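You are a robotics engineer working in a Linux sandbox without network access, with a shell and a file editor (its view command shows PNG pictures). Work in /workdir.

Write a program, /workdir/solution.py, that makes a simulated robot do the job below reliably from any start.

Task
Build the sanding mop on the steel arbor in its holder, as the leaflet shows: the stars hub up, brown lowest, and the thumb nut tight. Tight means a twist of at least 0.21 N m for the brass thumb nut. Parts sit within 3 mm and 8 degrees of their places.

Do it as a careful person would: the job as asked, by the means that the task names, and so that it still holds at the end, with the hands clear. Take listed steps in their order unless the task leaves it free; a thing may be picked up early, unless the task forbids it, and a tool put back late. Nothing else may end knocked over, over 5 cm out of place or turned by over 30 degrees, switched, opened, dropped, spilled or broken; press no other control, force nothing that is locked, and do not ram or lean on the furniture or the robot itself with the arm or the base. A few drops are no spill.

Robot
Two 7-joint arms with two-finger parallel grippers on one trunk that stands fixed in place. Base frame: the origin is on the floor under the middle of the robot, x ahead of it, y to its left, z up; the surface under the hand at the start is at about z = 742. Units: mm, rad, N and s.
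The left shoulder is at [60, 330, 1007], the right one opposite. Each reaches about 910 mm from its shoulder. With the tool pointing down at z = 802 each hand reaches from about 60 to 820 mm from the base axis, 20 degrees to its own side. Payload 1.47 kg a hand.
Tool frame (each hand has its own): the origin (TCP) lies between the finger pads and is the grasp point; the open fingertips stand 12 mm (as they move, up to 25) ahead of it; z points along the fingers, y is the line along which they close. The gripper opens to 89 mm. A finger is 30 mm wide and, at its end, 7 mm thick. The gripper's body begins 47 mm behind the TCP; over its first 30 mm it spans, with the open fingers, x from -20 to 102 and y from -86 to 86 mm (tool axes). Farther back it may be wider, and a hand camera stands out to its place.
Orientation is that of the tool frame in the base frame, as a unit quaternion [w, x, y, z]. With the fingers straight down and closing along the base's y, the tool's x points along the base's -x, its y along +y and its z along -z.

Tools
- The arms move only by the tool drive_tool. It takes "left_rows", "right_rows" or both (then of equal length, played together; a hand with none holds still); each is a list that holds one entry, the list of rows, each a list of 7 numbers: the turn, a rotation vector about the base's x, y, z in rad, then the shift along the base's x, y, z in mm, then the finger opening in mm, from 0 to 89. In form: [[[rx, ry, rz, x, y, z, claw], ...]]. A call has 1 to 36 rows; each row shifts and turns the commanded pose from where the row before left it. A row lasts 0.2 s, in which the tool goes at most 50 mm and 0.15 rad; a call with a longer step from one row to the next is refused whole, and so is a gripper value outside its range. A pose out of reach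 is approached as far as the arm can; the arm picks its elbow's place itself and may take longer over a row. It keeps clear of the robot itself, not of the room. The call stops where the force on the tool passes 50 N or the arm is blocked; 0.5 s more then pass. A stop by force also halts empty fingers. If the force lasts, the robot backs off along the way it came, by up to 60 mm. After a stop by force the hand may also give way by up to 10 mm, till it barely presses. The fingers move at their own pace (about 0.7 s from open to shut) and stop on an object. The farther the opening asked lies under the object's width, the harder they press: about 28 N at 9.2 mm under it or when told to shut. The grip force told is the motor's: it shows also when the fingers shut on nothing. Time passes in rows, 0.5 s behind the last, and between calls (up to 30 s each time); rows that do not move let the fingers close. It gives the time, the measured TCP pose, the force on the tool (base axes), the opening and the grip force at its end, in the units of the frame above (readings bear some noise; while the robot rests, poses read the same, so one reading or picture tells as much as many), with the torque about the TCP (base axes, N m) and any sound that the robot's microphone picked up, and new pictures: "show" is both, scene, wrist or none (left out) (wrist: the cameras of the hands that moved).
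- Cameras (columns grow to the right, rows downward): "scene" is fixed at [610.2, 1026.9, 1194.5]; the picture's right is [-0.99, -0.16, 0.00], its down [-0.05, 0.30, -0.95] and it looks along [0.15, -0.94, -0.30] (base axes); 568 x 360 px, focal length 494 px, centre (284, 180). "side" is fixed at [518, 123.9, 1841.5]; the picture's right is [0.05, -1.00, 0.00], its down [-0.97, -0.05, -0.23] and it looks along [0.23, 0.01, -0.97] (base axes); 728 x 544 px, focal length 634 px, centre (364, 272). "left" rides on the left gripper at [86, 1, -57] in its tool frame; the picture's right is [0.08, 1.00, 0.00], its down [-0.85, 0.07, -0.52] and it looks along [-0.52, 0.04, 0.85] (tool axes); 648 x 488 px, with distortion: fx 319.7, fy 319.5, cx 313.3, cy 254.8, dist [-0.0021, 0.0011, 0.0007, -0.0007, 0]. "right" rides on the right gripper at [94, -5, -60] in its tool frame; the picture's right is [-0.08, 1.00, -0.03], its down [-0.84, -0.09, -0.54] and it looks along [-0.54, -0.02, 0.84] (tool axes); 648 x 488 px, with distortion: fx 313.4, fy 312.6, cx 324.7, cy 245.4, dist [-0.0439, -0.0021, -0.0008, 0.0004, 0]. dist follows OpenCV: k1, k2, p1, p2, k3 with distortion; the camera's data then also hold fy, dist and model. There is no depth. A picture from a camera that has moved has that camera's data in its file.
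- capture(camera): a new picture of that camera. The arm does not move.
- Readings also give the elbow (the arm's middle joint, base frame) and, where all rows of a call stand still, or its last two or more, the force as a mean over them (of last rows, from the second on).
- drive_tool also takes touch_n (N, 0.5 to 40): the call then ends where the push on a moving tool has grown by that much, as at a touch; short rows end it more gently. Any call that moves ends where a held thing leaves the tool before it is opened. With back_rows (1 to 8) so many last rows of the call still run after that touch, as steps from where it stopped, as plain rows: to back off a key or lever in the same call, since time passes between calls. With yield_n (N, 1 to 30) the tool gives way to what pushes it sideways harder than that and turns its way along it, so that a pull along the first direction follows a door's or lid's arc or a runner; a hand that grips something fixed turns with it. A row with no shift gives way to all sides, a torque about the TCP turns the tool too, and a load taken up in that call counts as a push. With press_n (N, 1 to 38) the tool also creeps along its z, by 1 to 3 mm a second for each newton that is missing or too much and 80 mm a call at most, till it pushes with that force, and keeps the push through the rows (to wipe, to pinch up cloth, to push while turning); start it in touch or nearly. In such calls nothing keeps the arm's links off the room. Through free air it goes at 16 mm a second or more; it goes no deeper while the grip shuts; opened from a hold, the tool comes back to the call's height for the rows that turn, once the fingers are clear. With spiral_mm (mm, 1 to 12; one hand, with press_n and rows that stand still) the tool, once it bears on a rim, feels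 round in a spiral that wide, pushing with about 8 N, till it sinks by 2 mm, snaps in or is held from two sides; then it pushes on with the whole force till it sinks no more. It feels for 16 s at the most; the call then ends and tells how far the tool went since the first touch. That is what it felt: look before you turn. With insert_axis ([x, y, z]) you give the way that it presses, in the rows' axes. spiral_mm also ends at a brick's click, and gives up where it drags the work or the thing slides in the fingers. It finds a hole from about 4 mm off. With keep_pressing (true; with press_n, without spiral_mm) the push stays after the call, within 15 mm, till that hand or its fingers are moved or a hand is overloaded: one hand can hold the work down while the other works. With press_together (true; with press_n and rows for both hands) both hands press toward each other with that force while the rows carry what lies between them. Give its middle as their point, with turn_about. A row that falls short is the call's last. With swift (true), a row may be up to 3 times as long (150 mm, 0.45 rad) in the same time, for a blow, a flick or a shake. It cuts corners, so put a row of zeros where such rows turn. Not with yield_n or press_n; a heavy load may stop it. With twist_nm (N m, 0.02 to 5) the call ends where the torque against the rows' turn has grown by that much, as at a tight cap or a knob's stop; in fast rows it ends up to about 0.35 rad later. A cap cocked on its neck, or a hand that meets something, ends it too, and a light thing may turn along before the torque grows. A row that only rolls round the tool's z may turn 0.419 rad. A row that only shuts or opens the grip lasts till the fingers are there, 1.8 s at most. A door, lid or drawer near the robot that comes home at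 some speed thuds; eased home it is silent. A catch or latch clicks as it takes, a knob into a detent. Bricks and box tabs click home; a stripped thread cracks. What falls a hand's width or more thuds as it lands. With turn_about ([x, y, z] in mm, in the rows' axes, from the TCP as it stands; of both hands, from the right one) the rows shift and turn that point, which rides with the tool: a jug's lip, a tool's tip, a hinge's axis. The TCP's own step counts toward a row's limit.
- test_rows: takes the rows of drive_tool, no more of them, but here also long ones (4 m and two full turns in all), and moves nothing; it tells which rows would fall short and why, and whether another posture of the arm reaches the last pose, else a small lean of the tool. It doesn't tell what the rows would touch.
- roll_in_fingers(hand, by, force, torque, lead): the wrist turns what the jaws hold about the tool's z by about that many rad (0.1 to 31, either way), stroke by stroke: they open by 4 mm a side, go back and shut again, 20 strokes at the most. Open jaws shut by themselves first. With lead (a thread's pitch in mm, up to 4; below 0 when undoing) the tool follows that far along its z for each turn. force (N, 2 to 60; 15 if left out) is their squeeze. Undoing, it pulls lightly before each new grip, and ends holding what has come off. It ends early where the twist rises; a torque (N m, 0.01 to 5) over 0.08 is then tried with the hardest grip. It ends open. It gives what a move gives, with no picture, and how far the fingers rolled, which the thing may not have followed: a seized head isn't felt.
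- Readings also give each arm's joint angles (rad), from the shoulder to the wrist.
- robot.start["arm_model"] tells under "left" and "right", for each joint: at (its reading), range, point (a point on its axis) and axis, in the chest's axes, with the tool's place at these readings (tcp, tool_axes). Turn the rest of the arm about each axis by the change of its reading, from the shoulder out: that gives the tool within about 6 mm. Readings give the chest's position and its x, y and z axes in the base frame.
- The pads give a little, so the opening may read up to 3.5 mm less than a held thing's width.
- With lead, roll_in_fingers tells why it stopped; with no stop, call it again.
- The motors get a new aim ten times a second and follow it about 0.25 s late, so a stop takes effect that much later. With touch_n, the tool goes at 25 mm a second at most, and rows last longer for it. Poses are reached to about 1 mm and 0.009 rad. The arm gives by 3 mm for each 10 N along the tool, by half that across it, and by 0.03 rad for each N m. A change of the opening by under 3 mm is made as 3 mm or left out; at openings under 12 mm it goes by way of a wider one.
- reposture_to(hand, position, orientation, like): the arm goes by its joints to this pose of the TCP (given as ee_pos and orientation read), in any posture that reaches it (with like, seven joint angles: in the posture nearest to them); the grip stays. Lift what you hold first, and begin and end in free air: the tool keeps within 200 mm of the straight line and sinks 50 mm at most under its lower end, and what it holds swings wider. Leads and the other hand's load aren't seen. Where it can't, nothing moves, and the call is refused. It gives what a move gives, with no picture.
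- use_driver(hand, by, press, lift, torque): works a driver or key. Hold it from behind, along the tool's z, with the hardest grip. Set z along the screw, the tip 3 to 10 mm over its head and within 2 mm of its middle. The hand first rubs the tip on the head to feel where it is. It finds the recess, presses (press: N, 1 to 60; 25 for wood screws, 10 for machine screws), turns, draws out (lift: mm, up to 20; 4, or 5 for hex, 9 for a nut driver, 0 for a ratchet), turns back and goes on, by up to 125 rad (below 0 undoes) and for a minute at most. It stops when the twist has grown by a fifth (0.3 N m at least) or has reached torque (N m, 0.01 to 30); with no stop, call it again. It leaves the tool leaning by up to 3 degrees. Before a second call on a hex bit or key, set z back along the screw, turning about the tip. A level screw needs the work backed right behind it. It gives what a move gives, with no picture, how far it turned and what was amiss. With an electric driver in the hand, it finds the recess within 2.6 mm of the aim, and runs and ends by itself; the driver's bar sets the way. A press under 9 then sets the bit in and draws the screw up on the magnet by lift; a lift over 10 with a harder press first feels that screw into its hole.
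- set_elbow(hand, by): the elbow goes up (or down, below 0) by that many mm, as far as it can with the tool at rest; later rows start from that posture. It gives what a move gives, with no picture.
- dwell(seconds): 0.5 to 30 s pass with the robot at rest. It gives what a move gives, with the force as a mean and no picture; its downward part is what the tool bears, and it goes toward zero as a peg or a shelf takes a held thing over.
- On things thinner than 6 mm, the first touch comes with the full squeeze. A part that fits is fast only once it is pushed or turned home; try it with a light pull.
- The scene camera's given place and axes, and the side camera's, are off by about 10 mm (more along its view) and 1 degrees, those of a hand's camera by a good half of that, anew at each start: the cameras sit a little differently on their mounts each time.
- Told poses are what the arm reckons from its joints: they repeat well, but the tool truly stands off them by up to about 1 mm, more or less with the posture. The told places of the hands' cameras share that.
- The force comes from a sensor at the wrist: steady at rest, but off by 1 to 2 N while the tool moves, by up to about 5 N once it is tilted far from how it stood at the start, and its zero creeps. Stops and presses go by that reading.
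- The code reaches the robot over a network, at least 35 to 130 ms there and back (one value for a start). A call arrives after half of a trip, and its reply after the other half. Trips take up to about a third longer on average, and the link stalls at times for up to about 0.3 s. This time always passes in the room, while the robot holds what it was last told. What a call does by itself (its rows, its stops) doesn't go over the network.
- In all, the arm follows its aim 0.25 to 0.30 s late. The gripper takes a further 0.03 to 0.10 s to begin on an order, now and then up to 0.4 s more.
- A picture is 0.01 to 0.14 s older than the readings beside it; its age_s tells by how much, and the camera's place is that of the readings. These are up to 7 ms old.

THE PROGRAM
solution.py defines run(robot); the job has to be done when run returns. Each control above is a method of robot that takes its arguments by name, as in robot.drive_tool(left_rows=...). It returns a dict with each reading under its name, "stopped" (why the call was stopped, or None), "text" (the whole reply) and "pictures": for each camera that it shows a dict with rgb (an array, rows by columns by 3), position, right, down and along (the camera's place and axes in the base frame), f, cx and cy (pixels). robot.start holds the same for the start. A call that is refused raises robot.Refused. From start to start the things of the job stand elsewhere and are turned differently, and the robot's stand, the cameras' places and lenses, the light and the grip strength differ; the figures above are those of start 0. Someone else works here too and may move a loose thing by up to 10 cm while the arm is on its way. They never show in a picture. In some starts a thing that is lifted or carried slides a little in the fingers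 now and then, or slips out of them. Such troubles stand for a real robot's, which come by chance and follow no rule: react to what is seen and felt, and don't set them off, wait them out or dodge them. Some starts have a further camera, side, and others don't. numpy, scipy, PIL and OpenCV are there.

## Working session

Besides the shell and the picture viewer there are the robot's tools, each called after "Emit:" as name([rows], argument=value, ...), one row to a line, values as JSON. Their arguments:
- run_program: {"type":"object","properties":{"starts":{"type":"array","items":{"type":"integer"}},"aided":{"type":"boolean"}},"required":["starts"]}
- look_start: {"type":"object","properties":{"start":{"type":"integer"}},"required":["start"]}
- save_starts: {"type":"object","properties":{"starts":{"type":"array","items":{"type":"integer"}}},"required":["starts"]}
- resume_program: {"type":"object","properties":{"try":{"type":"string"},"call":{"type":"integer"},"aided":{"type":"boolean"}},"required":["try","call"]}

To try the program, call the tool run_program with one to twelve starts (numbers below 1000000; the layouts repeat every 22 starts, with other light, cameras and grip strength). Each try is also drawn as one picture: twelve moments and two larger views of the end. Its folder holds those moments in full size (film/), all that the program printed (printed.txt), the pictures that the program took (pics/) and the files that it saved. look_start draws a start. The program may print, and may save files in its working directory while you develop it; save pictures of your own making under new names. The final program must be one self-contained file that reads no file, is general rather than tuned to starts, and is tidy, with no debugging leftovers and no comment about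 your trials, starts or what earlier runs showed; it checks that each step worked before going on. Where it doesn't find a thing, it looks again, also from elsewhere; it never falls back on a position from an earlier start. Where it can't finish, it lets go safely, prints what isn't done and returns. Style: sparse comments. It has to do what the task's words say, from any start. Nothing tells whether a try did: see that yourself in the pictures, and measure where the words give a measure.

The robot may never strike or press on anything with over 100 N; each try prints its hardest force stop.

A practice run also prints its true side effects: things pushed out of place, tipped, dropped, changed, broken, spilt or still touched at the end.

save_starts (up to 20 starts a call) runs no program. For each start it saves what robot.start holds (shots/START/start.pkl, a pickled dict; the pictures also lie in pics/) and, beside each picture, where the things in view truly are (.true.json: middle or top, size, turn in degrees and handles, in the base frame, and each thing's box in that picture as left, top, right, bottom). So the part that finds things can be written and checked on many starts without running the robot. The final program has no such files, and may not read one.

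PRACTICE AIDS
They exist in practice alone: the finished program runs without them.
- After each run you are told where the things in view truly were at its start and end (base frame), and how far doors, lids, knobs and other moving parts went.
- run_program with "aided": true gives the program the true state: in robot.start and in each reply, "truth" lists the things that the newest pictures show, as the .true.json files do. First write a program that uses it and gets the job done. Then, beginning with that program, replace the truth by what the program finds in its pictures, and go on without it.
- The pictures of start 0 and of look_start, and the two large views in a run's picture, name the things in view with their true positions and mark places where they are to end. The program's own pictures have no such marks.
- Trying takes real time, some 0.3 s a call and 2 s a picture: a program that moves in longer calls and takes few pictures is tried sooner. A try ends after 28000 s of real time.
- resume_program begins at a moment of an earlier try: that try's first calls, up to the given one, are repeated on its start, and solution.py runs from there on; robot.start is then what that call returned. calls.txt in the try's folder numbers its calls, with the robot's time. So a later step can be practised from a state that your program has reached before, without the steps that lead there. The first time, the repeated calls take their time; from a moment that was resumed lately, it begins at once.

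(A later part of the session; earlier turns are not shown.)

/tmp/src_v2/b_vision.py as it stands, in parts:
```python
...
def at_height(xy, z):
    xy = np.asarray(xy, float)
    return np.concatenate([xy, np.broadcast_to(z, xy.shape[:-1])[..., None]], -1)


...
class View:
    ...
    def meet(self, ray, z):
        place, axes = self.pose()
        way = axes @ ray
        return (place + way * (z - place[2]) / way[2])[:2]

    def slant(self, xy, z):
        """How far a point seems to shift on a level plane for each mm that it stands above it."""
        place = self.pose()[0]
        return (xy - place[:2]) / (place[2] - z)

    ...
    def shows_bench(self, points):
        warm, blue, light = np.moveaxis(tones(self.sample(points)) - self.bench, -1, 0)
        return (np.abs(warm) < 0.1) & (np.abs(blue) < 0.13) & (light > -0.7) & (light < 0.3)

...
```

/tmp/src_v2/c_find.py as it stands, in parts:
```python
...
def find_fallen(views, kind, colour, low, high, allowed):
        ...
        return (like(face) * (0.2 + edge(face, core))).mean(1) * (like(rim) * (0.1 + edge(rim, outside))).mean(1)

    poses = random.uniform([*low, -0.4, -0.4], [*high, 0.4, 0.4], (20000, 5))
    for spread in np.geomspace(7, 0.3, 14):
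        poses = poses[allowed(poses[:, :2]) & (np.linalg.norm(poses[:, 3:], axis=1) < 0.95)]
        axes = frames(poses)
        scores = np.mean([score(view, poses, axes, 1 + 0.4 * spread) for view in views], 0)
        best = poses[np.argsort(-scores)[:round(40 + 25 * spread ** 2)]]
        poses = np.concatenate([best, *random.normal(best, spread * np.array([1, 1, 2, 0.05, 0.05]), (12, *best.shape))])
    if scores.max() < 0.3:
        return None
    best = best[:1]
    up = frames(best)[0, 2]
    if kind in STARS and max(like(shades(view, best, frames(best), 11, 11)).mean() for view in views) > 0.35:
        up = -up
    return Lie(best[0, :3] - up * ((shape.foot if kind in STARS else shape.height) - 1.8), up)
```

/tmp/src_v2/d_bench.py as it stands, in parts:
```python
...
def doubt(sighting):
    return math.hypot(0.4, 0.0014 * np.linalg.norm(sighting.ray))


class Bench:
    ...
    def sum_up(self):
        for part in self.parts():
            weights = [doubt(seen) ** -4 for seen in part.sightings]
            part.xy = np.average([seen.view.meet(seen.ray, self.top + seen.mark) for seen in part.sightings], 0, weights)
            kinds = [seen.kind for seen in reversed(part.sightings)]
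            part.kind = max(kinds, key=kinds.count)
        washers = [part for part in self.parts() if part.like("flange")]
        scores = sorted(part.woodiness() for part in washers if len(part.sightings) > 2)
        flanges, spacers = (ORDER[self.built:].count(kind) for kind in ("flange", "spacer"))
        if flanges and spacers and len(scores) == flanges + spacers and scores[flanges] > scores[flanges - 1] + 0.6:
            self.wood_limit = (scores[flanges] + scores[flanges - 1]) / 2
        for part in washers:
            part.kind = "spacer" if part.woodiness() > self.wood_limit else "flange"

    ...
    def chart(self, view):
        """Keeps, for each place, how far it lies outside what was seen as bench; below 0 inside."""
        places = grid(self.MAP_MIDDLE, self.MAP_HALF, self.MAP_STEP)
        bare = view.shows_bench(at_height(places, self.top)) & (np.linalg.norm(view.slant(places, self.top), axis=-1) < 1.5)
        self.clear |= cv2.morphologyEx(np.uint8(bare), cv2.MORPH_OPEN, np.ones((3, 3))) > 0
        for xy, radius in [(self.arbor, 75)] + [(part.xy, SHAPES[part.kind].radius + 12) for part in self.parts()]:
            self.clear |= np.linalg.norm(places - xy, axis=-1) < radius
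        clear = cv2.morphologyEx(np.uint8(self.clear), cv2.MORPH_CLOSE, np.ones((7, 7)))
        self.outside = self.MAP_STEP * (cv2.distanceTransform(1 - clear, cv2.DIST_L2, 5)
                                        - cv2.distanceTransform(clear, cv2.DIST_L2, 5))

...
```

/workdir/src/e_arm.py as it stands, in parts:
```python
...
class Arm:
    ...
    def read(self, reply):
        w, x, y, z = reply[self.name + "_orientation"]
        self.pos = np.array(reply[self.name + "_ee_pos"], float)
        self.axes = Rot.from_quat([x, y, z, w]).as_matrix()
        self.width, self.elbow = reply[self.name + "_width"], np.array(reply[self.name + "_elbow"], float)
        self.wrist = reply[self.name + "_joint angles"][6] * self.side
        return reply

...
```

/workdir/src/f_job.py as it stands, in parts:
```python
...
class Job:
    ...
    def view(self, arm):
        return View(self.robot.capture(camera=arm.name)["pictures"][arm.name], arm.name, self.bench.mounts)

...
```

```bash
cd /workdir && python3 - <<'EOF'
def sub(path, old, new):
    s = open(path).read()
    assert s.count(old) == 1, (path, old, s.count(old))
    open(path, "w").write(s.replace(old, new))
sub("src/c_find.py", '''        poses = np.concatenate([best, *random.normal(best, spread * np.array([1, 1, 2, 0.05, 0.05]), (12, *best.shape))])
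''', '''        scatter = spread * np.array([1, 1, 2, 0.05, 0.05])
        poses = np.concatenate([best, *random.normal(best, scatter, (12, *best.shape))])
''')
sub("src/d_bench.py", '''            weights = [doubt(seen) ** -4 for seen in part.sightings]
            part.xy = np.average([seen.view.meet(seen.ray, self.top + seen.mark) for seen in part.sightings], 0, weights)
''', '''            places = [seen.view.meet(seen.ray, self.top + seen.mark) for seen in part.sightings]
            part.xy = np.average(places, 0, [doubt(seen) ** -4 for seen in part.sightings])
''')
sub("src/d_bench.py", '''        bare = view.shows_bench(at_height(places, self.top)) & (np.linalg.norm(view.slant(places, self.top), axis=-1) < 1.5)
''', '''        steep = np.linalg.norm(view.slant(places, self.top), axis=-1) < 1.5
        bare = steep & view.shows_bench(at_height(places, self.top))
''')
EOF
awk 'length > 120 {print FILENAME": "FNR": "length}' src/*.py; ./build.sh dev/trace.py; python3 -c "print([(s, s%22) for s in range(2003,2026)])"
```

```text
1221 solution.py
[(2003, 1), (2004, 2), (2005, 3), (2006, 4), (2007, 5), (2008, 6), (2009, 7), (2010, 8), (2011, 9), (2012, 10), (2013, 11), (2014, 12), (2015, 13), (2016, 14), (2017, 15), (2018, 16), (2019, 17), (2020, 18), (2021, 19), (2022, 20), (2023, 21), (2024, 0), (2025, 1)]
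```

Emit:
run_program(starts=[2004,2009,2010,2011,2012,2016,2017,2021,2022,2023,2014,2019])

```text
start 2004: the program ran to its end; ended at 462 s after 200 calls; force stops 0; side effects: none; picture: runs/020_start2004/film.png
truly, at the start (base frame, mm): metal flange middle [456.0, 453.0, 737.0], turned 11.0 degrees; brown sanding star middle [380.0, 569.0, 738.0], turned -165.0 degrees; wooden spacer middle [688.0, 406.0, 736.0], turned -74.0 degrees; red sanding star middle [676.0, 526.0, 738.0], turned -78.0 degrees; wooden spacer middle [449.0, 138.0, 736.0], turned 51.0 degrees; orange sanding star middle [425.0, 249.0, 738.0], turned 52.0 degrees; wooden spacer middle [582.0, 546.0, 736.0], turned 119.0 degrees; yellow sanding star middle [532.0, 109.0, 738.0], turned -77.0 degrees; metal flange middle [671.0, 259.0, 737.0], turned -73.0 degrees; brass thumb nut middle [572.0, 405.0, 738.0], turned 167.0 degrees; steel arbor middle [560.0, 307.0, 813.0], turned -91.0 degrees
truly, at the end (base frame, mm): metal flange middle [560.0, 308.0, 868.0], turned -10.0 degrees; brown sanding star middle [560.0, 307.0, 791.0], turned -166.0 degrees; wooden spacer middle [560.0, 307.0, 802.0], turned -106.0 degrees; red sanding star middle [560.0, 307.0, 813.0], turned -99.0 degrees; wooden spacer middle [560.0, 308.0, 824.0], turned 72.0 degrees; orange sanding star middle [560.0, 307.0, 835.0], turned 61.0 degrees; wooden spacer middle [560.0, 308.0, 846.0], turned 94.0 degrees; yellow sanding star middle [560.0, 308.0, 857.0], turned -55.0 degrees; metal flange middle [560.0, 307.0, 780.0], turned -23.0 degrees; brass thumb nut middle [560.0, 307.0, 879.0], turned 86.0 degrees; steel arbor middle [560.0, 307.0, 813.0], turned -91.0 degrees
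The mop is built and its nut is tight.

start 2009: the program ran to its end; ended at 559 s after 259 calls; force stops 0; side effects: none; picture: runs/020_start2009/film.png
truly, at the start (base frame, mm): metal flange middle [492.0, 186.0, 752.0], turned -101.0 degrees; brown sanding star middle [533.0, 324.0, 753.0], turned 129.0 degrees; wooden spacer middle [604.0, 215.0, 751.0], turned 0.0 degrees; red sanding star middle [508.0, -76.0, 753.0], turned -99.0 degrees; wooden spacer middle [630.0, -212.0, 751.0], turned 107.0 degrees; orange sanding star middle [684.0, -114.0, 753.0], turned -74.0 degrees; wooden spacer middle [582.0, -18.0, 751.0], turned 156.0 degrees; yellow sanding star middle [716.0, 400.0, 753.0], turned 100.0 degrees; metal flange middle [666.0, 13.0, 752.0], turned -34.0 degrees; brass thumb nut middle [670.0, 190.0, 753.0], turned -43.0 degrees; steel arbor middle [559.0, 81.0, 828.0], turned -90.0 degrees
truly, at the end (base frame, mm): metal flange middle [559.0, 81.0, 795.0], turned -100.0 degrees; brown sanding star middle [559.0, 81.0, 806.0], turned 110.0 degrees; wooden spacer middle [559.0, 81.0, 839.0], turned -13.0 degrees; red sanding star middle [559.0, 81.0, 828.0], turned -81.0 degrees; wooden spacer middle [559.0, 81.0, 861.0], turned -134.0 degrees; orange sanding star middle [559.0, 81.0, 850.0], turned -25.0 degrees; wooden spacer middle [559.0, 81.0, 817.0], turned -130.0 degrees; yellow sanding star middle [559.0, 81.0, 872.0], turned 66.0 degrees; metal flange middle [559.0, 81.0, 884.0], turned -21.0 degrees; brass thumb nut middle [559.0, 81.0, 895.0], turned -41.0 degrees
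Trying again: the spacer slid in the fingers.
Trying again: the spacer slipped out of the fingers.
The mop is built and its nut is tight.

start 2010: the program ran to its end; ended at 458 s after 196 calls; force stops 0; side effects: none; picture: runs/020_start2010/film.png
truly, at the start (base frame, mm): metal flange middle [453.0, 442.0, 736.0], turned 64.0 degrees; brown sanding star middle [734.0, 547.0, 738.0], turned 111.0 degrees; wooden spacer middle [697.0, 387.0, 736.0], turned -90.0 degrees; red sanding star middle [353.0, 179.0, 738.0], turned -137.0 degrees; wooden spacer middle [694.0, 311.0, 736.0], turned 66.0 degrees; orange sanding star middle [669.0, 87.0, 738.0], turned 152.0 degrees; wooden spacer middle [647.0, 254.0, 736.0], turned -33.0 degrees; yellow sanding star middle [541.0, 146.0, 738.0], turned -118.0 degrees; metal flange middle [429.0, 151.0, 736.0], turned -73.0 degrees; brass thumb nut middle [359.0, 301.0, 737.0], turned 155.0 degrees; steel arbor middle [580.0, 294.0, 812.0], turned -92.0 degrees
truly, at the end (base frame, mm): metal flange middle [580.0, 294.0, 779.0], turned 32.0 degrees; brown sanding star middle [580.0, 294.0, 791.0], turned 67.0 degrees; wooden spacer middle [580.0, 294.0, 846.0], turned 99.0 degrees; red sanding star middle [580.0, 294.0, 813.0], turned -111.0 degrees; wooden spacer middle [580.0, 294.0, 824.0], turned 18.0 degrees; orange sanding star middle [580.0, 293.0, 835.0], turned 164.0 degrees; wooden spacer middle [580.0, 294.0, 802.0], turned -29.0 degrees; yellow sanding star middle [580.0, 293.0, 857.0], turned -103.0 degrees; metal flange middle [580.0, 294.0, 868.0], turned -53.0 degrees; brass thumb nut middle [580.0, 293.0, 879.0], turned 135.0 degrees; steel arbor middle [580.0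, 293.0, 812.0], turned -94.0 degrees
Trying again: the spacer wasn't where it had been seen.
Trying again: the spacer wasn't where it had been seen.
The mop is built and its nut is tight.

start 2011: the program ran to its end; ended at 510 s after 232 calls; force stops 0; side effects: none; picture: runs/020_start2011/film.png
truly, at the start (base frame, mm): metal flange middle [591.0, 427.0, 741.0], turned -33.0 degrees; brown sanding star middle [452.0, 154.0, 743.0], turned 139.0 degrees; wooden spacer middle [606.0, 129.0, 741.0], turned 176.0 degrees; red sanding star middle [789.0, 480.0, 743.0], turned -73.0 degrees; wooden spacer middle [701.0, 256.0, 741.0], turned 101.0 degrees; orange sanding star middle [742.0, 140.0, 743.0], turned 53.0 degrees; wooden spacer middle [498.0, 536.0, 741.0], turned -101.0 degrees; yellow sanding star middle [592.0, 607.0, 743.0], turned 174.0 degrees; metal flange middle [773.0, 390.0, 741.0], turned 109.0 degrees; brass thumb nut middle [587.0, 214.0, 742.0], turned 135.0 degrees; steel arbor middle [630.0, 316.0, 817.0], turned -95.0 degrees
truly, at the end (base frame, mm): metal flange middle [630.0, 316.0, 784.0], turned -50.0 degrees; brown sanding star middle [630.0, 316.0, 796.0], turned 160.0 degrees; wooden spacer middle [630.0, 316.0, 829.0], turned -169.0 degrees; red sanding star middle [630.0, 316.0, 818.0], turned -90.0 degrees; wooden spacer middle [630.0, 316.0, 807.0], turned 118.0 degrees; orange sanding star middle [631.0, 316.0, 840.0], turned 118.0 degrees; wooden spacer middle [631.0, 316.0, 851.0], turned -134.0 degrees; yellow sanding star middle [631.0, 316.0, 862.0], turned 142.0 degrees; metal flange middle [631.0, 316.0, 873.0], turned 71.0 degrees; brass thumb nut middle [630.0, 316.0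, 884.0], turned -158.0 degrees; steel arbor middle [630.0, 316.0, 817.0], turned -98.0 degrees
Trying again: the fingers didn't get a true hold of the flange.
Trying again: the nut wasn't where it had been seen.
The mop is built and its nut is tight.

start 2012: the program ran to its end; ended at 469 s after 200 calls; force stops 0; side effects: none; picture: runs/020_start2012/film.png
truly, at the start (base frame, mm): metal flange middle [600.0, 154.0, 738.0], turned 100.0 degrees; brown sanding star middle [648.0, 388.0, 740.0], turned 20.0 degrees; wooden spacer middle [424.0, 95.0, 738.0], turned 146.0 degrees; red sanding star middle [405.0, 320.0, 740.0], turned -178.0 degrees; wooden spacer middle [711.0, -75.0, 738.0], turned -47.0 degrees; orange sanding star middle [559.0, -130.0, 740.0], turned 15.0 degrees; wooden spacer middle [371.0, 19.0, 738.0], turned 131.0 degrees; yellow sanding star middle [689.0, 23.0, 740.0], turned 96.0 degrees; metal flange middle [676.0, 128.0, 738.0], turned -167.0 degrees; brass thumb nut middle [453.0, -56.0, 739.0], turned 25.0 degrees; steel arbor middle [568.0, 84.0, 814.0], turned -88.0 degrees
truly, at the end (base frame, mm): metal flange middle [569.0, 85.0, 781.0], turned -11.0 degrees; brown sanding star middle [568.0, 84.0, 793.0], turned -9.0 degrees; wooden spacer middle [568.0, 84.0, 804.0], turned 174.0 degrees; red sanding star middle [569.0, 85.0, 815.0], turned 162.0 degrees; wooden spacer middle [569.0, 84.0, 847.0], turned 0.0 degrees; orange sanding star middle [569.0, 85.0, 836.0], turned 31.0 degrees; wooden spacer middle [569.0, 85.0, 825.0], turned 149.0 degrees; yellow sanding star middle [569.0, 84.0, 858.0], turned 124.0 degrees; metal flange middle [569.0, 84.0, 870.0], turned 115.0 degrees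; brass thumb nut middle [569.0, 85.0, 881.0], turned 30.0 degrees
The mop is built and its nut is tight.

start 2016: the program ran to its end; ended at 472 s after 199 calls; force stops 0; side effects: none; picture: runs/020_start2016/film.png
truly, at the start (base frame, mm): metal flange middle [601.0, 408.0, 745.0], turned 10.0 degrees; brown sanding star middle [585.0, 46.0, 746.0], turned -149.0 degrees; wooden spacer middle [657.0, 141.0, 744.0], turned 140.0 degrees; red sanding star middle [793.0, 557.0, 746.0], turned -157.0 degrees; wooden spacer middle [731.0, 366.0, 744.0], turned 131.0 degrees; orange sanding star middle [488.0, 258.0, 746.0], turned 63.0 degrees; wooden spacer middle [493.0, 481.0, 744.0], turned -141.0 degrees; yellow sanding star middle [530.0, 572.0, 746.0], turned -127.0 degrees; metal flange middle [478.0, 395.0, 745.0], turned -61.0 degrees; brass thumb nut middle [483.0, 164.0, 746.0], turned -43.0 degrees; steel arbor middle [629.0, 310.0, 821.0], turned -95.0 degrees
truly, at the end (base frame, mm): metal flange middle [629.0, 310.0, 788.0], turned -74.0 degrees; brown sanding star middle [629.0, 310.0, 799.0], turned -124.0 degrees; wooden spacer middle [629.0, 310.0, 832.0], turned 158.0 degrees; red sanding star middle [629.0, 310.0, 821.0], turned -136.0 degrees; wooden spacer middle [629.0, 310.0, 810.0], turned 104.0 degrees; orange sanding star middle [629.0, 310.0, 843.0], turned 85.0 degrees; wooden spacer middle [629.0, 310.0, 854.0], turned -164.0 degrees; yellow sanding star middle [629.0, 310.0, 865.0], turned -156.0 degrees; metal flange middle [629.0, 310.0, 877.0], turned -72.0 degrees; brass thumb nut middle [629.0, 310.0, 888.0], turned -32.0 degrees; steel arbor middle [629.0, 310.0, 821.0], turned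 -95.0 degrees
The mop is built and its nut is tight.

start 2017: the program ran to its end; ended at 479 s after 204 calls; force stops 1, the hardest at 50 N; side effects: none; picture: runs/020_start2017/film.png
truly, at the start (base frame, mm): metal flange middle [392.0, 469.0, 745.0], turned -144.0 degrees; brown sanding star middle [480.0, 240.0, 747.0], turned 115.0 degrees; wooden spacer middle [492.0, 592.0, 745.0], turned -130.0 degrees; red sanding star middle [691.0, 209.0, 747.0], turned -157.0 degrees; wooden spacer middle [572.0, 516.0, 745.0], turned 96.0 degrees; orange sanding star middle [386.0, 593.0, 747.0], turned -100.0 degrees; wooden spacer middle [570.0, 305.0, 745.0], turned 165.0 degrees; yellow sanding star middle [605.0, 764.0, 747.0], turned 9.0 degrees; metal flange middle [549.0, 623.0, 745.0], turned -104.0 degrees; brass thumb nut middle [683.0, 449.0, 746.0], turned 147.0 degrees; steel arbor middle [557.0, 444.0, 821.0], turned -81.0 degrees
truly, at the end (base frame, mm): metal flange middle [557.0, 443.0, 788.0], turned -148.0 degrees; brown sanding star middle [557.0, 443.0, 800.0], turned 144.0 degrees; wooden spacer middle [558.0, 443.0, 855.0], turned -152.0 degrees; red sanding star middle [557.0, 443.0, 822.0], turned -138.0 degrees; wooden spacer middle [557.0, 443.0, 811.0], turned 12.0 degrees; orange sanding star middle [558.0, 443.0, 844.0], turned -128.0 degrees; wooden spacer middle [557.0, 443.0, 833.0], turned 175.0 degrees; yellow sanding star middle [558.0, 443.0, 866.0], turned -19.0 degrees; metal flange middle [558.0, 443.0, 877.0], turned -125.0 degrees; brass thumb nut middle [557.0, 443.0, 888.0], turned -157.0 degrees; steel arbor middle [557.0, 443.0, 821.0], turned -84.0 degrees
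Trying again: the brown star slipped out of the fingers.
The mop is built and its nut is tight.

start 2021: the program ran to its end; ended at 350 s after 231 calls; force stops 0; side effects: none; picture: runs/020_start2021/film.png
truly, at the start (base frame, mm): metal flange middle [650.0, 102.0, 735.0], turned 172.0 degrees; brown sanding star middle [536.0, -1.0, 737.0], turned 16.0 degrees; wooden spacer middle [582.0, 267.0, 735.0], turned -21.0 degrees; red sanding star middle [806.0, -86.0, 737.0], turned -31.0 degrees; wooden spacer middle [668.0, 386.0, 735.0], turned 107.0 degrees; orange sanding star middle [814.0, 366.0, 737.0], turned 159.0 degrees; wooden spacer middle [852.0, 274.0, 735.0], turned 0.0 degrees; yellow sanding star middle [760.0, 492.0, 737.0], turned 93.0 degrees; metal flange middle [835.0, 110.0, 735.0], turned 139.0 degrees; brass thumb nut middle [701.0, 138.0, 736.0], turned 58.0 degrees; steel arbor middle [735.0, 248.0, 811.0], turned -99.0 degrees
truly, at the end (base frame, mm): metal flange middle [736.0, 248.0, 778.0], turned 170.0 degrees; brown sanding star middle [735.0, 248.0, 790.0], turned 35.0 degrees; wooden spacer middle [736.0, 248.0, 844.0], turned -62.0 degrees; red sanding star middle [735.0, 248.0, 811.0], turned -83.0 degrees; wooden spacer middle [736.0, 248.0, 822.0], turned 98.0 degrees; orange sanding star middle [736.0, 248.0, 833.0], turned -156.0 degrees; wooden spacer middle [735.0, 248.0, 801.0], turned 39.0 degrees; yellow sanding star middle [736.0, 248.0, 855.0], turned 84.0 degrees; metal flange middle [736.0, 248.0, 867.0], turned 176.0 degrees; brass thumb nut middle [701.0, 138.0, 736.0], turned 58.0 degrees
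Not finished: the hands can't get at the nut. Not fitted: nut.

start 2022: the program ran to its end; ended at 468 s after 199 calls; force stops 0; side effects: none; picture: runs/020_start2022/film.png
truly, at the start (base frame, mm): metal flange middle [423.0, 152.0, 749.0], turned -148.0 degrees; brown sanding star middle [664.0, 459.0, 750.0], turned 114.0 degrees; wooden spacer middle [470.0, 276.0, 748.0], turned 42.0 degrees; red sanding star middle [460.0, 8.0, 750.0], turned 173.0 degrees; wooden spacer middle [764.0, -26.0, 748.0], turned 43.0 degrees; orange sanding star middle [497.0, 469.0, 750.0], turned 108.0 degrees; wooden spacer middle [715.0, 178.0, 748.0], turned 9.0 degrees; yellow sanding star middle [521.0, -142.0, 750.0], turned -35.0 degrees; metal flange middle [700.0, 105.0, 749.0], turned 69.0 degrees; brass thumb nut middle [699.0, 254.0, 750.0], turned -6.0 degrees; steel arbor middle [597.0, 127.0, 825.0], turned -84.0 degrees
truly, at the end (base frame, mm): metal flange middle [597.0, 127.0, 880.0], turned -146.0 degrees; brown sanding star middle [597.0, 127.0, 803.0], turned 82.0 degrees; wooden spacer middle [597.0, 127.0, 836.0], turned 24.0 degrees; red sanding star middle [597.0, 127.0, 825.0], turned -172.0 degrees; wooden spacer middle [597.0, 127.0, 858.0], turned 103.0 degrees; orange sanding star middle [597.0, 127.0, 847.0], turned 67.0 degrees; wooden spacer middle [597.0, 127.0, 814.0], turned -162.0 degrees; yellow sanding star middle [597.0, 127.0, 869.0], turned -13.0 degrees; metal flange middle [597.0, 127.0, 792.0], turned 91.0 degrees; brass thumb nut middle [597.0, 127.0, 891.0], turned -107.0 degrees; steel arbor middle [597.0, 127.0, 825.0], turned -86.0 degrees
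The mop is built and its nut is tight.

start 2023: the program ran to its end; ended at 502 s after 217 calls; force stops 0; side effects: none; picture: runs/020_start2023/film.png
truly, at the start (base frame, mm): metal flange middle [427.0, 369.0, 755.0], turned 16.0 degrees; brown sanding star middle [496.0, 106.0, 756.0], turned 60.0 degrees; wooden spacer middle [697.0, 522.0, 754.0], turned 149.0 degrees; red sanding star middle [687.0, 659.0, 756.0], turned 13.0 degrees; wooden spacer middle [646.0, 498.0, 754.0], turned 100.0 degrees; orange sanding star middle [622.0, 173.0, 756.0], turned -102.0 degrees; wooden spacer middle [674.0, 318.0, 754.0], turned -97.0 degrees; yellow sanding star middle [383.0, 597.0, 756.0], turned 31.0 degrees; metal flange middle [538.0, 274.0, 755.0], turned -18.0 degrees; brass thumb nut middle [778.0, 60.0, 756.0], turned 39.0 degrees; steel arbor middle [595.0, 381.0, 831.0], turned -86.0 degrees
truly, at the end (base frame, mm): metal flange middle [596.0, 381.0, 886.0], turned -14.0 degrees; brown sanding star middle [596.0, 381.0, 809.0], turned 78.0 degrees; wooden spacer middle [596.0, 381.0, 864.0], turned 93.0 degrees; red sanding star middle [596.0, 381.0, 831.0], turned -13.0 degrees; wooden spacer middle [596.0, 381.0, 842.0], turned 75.0 degrees; orange sanding star middle [596.0, 381.0, 853.0], turned -83.0 degrees; wooden spacer middle [596.0, 381.0, 820.0], turned -113.0 degrees; yellow sanding star middle [596.0, 381.0, 875.0], turned -6.0 degrees; metal flange middle [596.0, 381.0, 798.0], turned -47.0 degrees; brass thumb nut middle [595.0, 381.0, 897.0], turned 84.0 degrees; steel arbor middle [595.0, 381.0, 831.0], turned -89.0 degrees
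Trying again: the brown star slipped out of the fingers.
The mop is built and its nut is tight.

start 2014: the program ran to its end; ended at 535 s after 228 calls; force stops 0; side effects: none; picture: runs/020_start2014/film.png
truly, at the start (base frame, mm): metal flange middle [458.0, 355.0, 748.0], turned 109.0 degrees; brown sanding star middle [660.0, 562.0, 749.0], turned -92.0 degrees; wooden spacer middle [590.0, 353.0, 747.0], turned -137.0 degrees; red sanding star middle [698.0, 82.0, 749.0], turned -99.0 degrees; wooden spacer middle [711.0, 258.0, 747.0], turned 157.0 degrees; orange sanding star middle [768.0, 665.0, 749.0], turned -25.0 degrees; wooden spacer middle [523.0, 480.0, 747.0], turned -111.0 degrees; yellow sanding star middle [397.0, 263.0, 749.0], turned -99.0 degrees; metal flange middle [707.0, 450.0, 748.0], turned 103.0 degrees; brass thumb nut middle [592.0, 216.0, 749.0], turned 107.0 degrees; steel arbor middle [658.0, 365.0, 824.0], turned -91.0 degrees
truly, at the end (base frame, mm): metal flange middle [659.0, 364.0, 880.0], turned 105.0 degrees; brown sanding star middle [659.0, 365.0, 802.0], turned -114.0 degrees; wooden spacer middle [659.0, 364.0, 857.0], turned 75.0 degrees; red sanding star middle [659.0, 365.0, 824.0], turned -75.0 degrees; wooden spacer middle [658.0, 364.0, 813.0], turned 179.0 degrees; orange sanding star middle [659.0, 364.0, 846.0], turned -7.0 degrees; wooden spacer middle [658.0, 364.0, 835.0], turned -131.0 degrees; yellow sanding star middle [659.0, 364.0, 868.0], turned -88.0 degrees; metal flange middle [658.0, 364.0, 791.0], turned 39.0 degrees; brass thumb nut middle [658.0, 365.0, 891.0], turned 102.0 degrees; steel arbor middle [658.0, 365.0, 824.0], turned -94.0 degrees
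Trying again: the fingers didn't get a true hold of the spacer.
The mop is built and its nut is tight.

start 2019: the program ran to its end; ended at 493 s after 217 calls; force stops 0; side effects: none; picture: runs/020_start2019/film.png
truly, at the start (base frame, mm): metal flange middle [525.0, -22.0, 739.0], turned -24.0 degrees; brown sanding star middle [637.0, -19.0, 740.0], turned -100.0 degrees; wooden spacer middle [718.0, 248.0, 738.0], turned 112.0 degrees; red sanding star middle [651.0, 350.0, 740.0], turned 59.0 degrees; wooden spacer middle [738.0, -138.0, 738.0], turned 78.0 degrees; orange sanding star middle [434.0, 173.0, 740.0], turned -152.0 degrees; wooden spacer middle [513.0, 406.0, 738.0], turned 97.0 degrees; yellow sanding star middle [752.0, 29.0, 740.0], turned 104.0 degrees; metal flange middle [705.0, 156.0, 739.0], turned -68.0 degrees; brass thumb nut middle [508.0, 276.0, 740.0], turned -33.0 degrees; steel arbor middle [616.0, 193.0, 815.0], turned -80.0 degrees
truly, at the end (base frame, mm): metal flange middle [616.0, 193.0, 871.0], turned -3.0 degrees; brown sanding star middle [615.0, 194.0, 793.0], turned -86.0 degrees; wooden spacer middle [615.0, 193.0, 804.0], turned 29.0 degrees; red sanding star middle [615.0, 193.0, 815.0], turned 42.0 degrees; wooden spacer middle [616.0, 193.0, 848.0], turned 68.0 degrees; orange sanding star middle [616.0, 193.0, 837.0], turned -145.0 degrees; wooden spacer middle [615.0, 193.0, 826.0], turned 72.0 degrees; yellow sanding star middle [616.0, 193.0, 859.0], turned 150.0 degrees; metal flange middle [616.0, 194.0, 782.0], turned -61.0 degrees; brass thumb nut middle [616.0, 193.0, 882.0], turned -77.0 degrees; steel arbor middle [616.0, 193.0, 815.0], turned -82.0 degrees
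Trying again: the spot for the spacer was taken.
The mop is built and its nut is tight.
```

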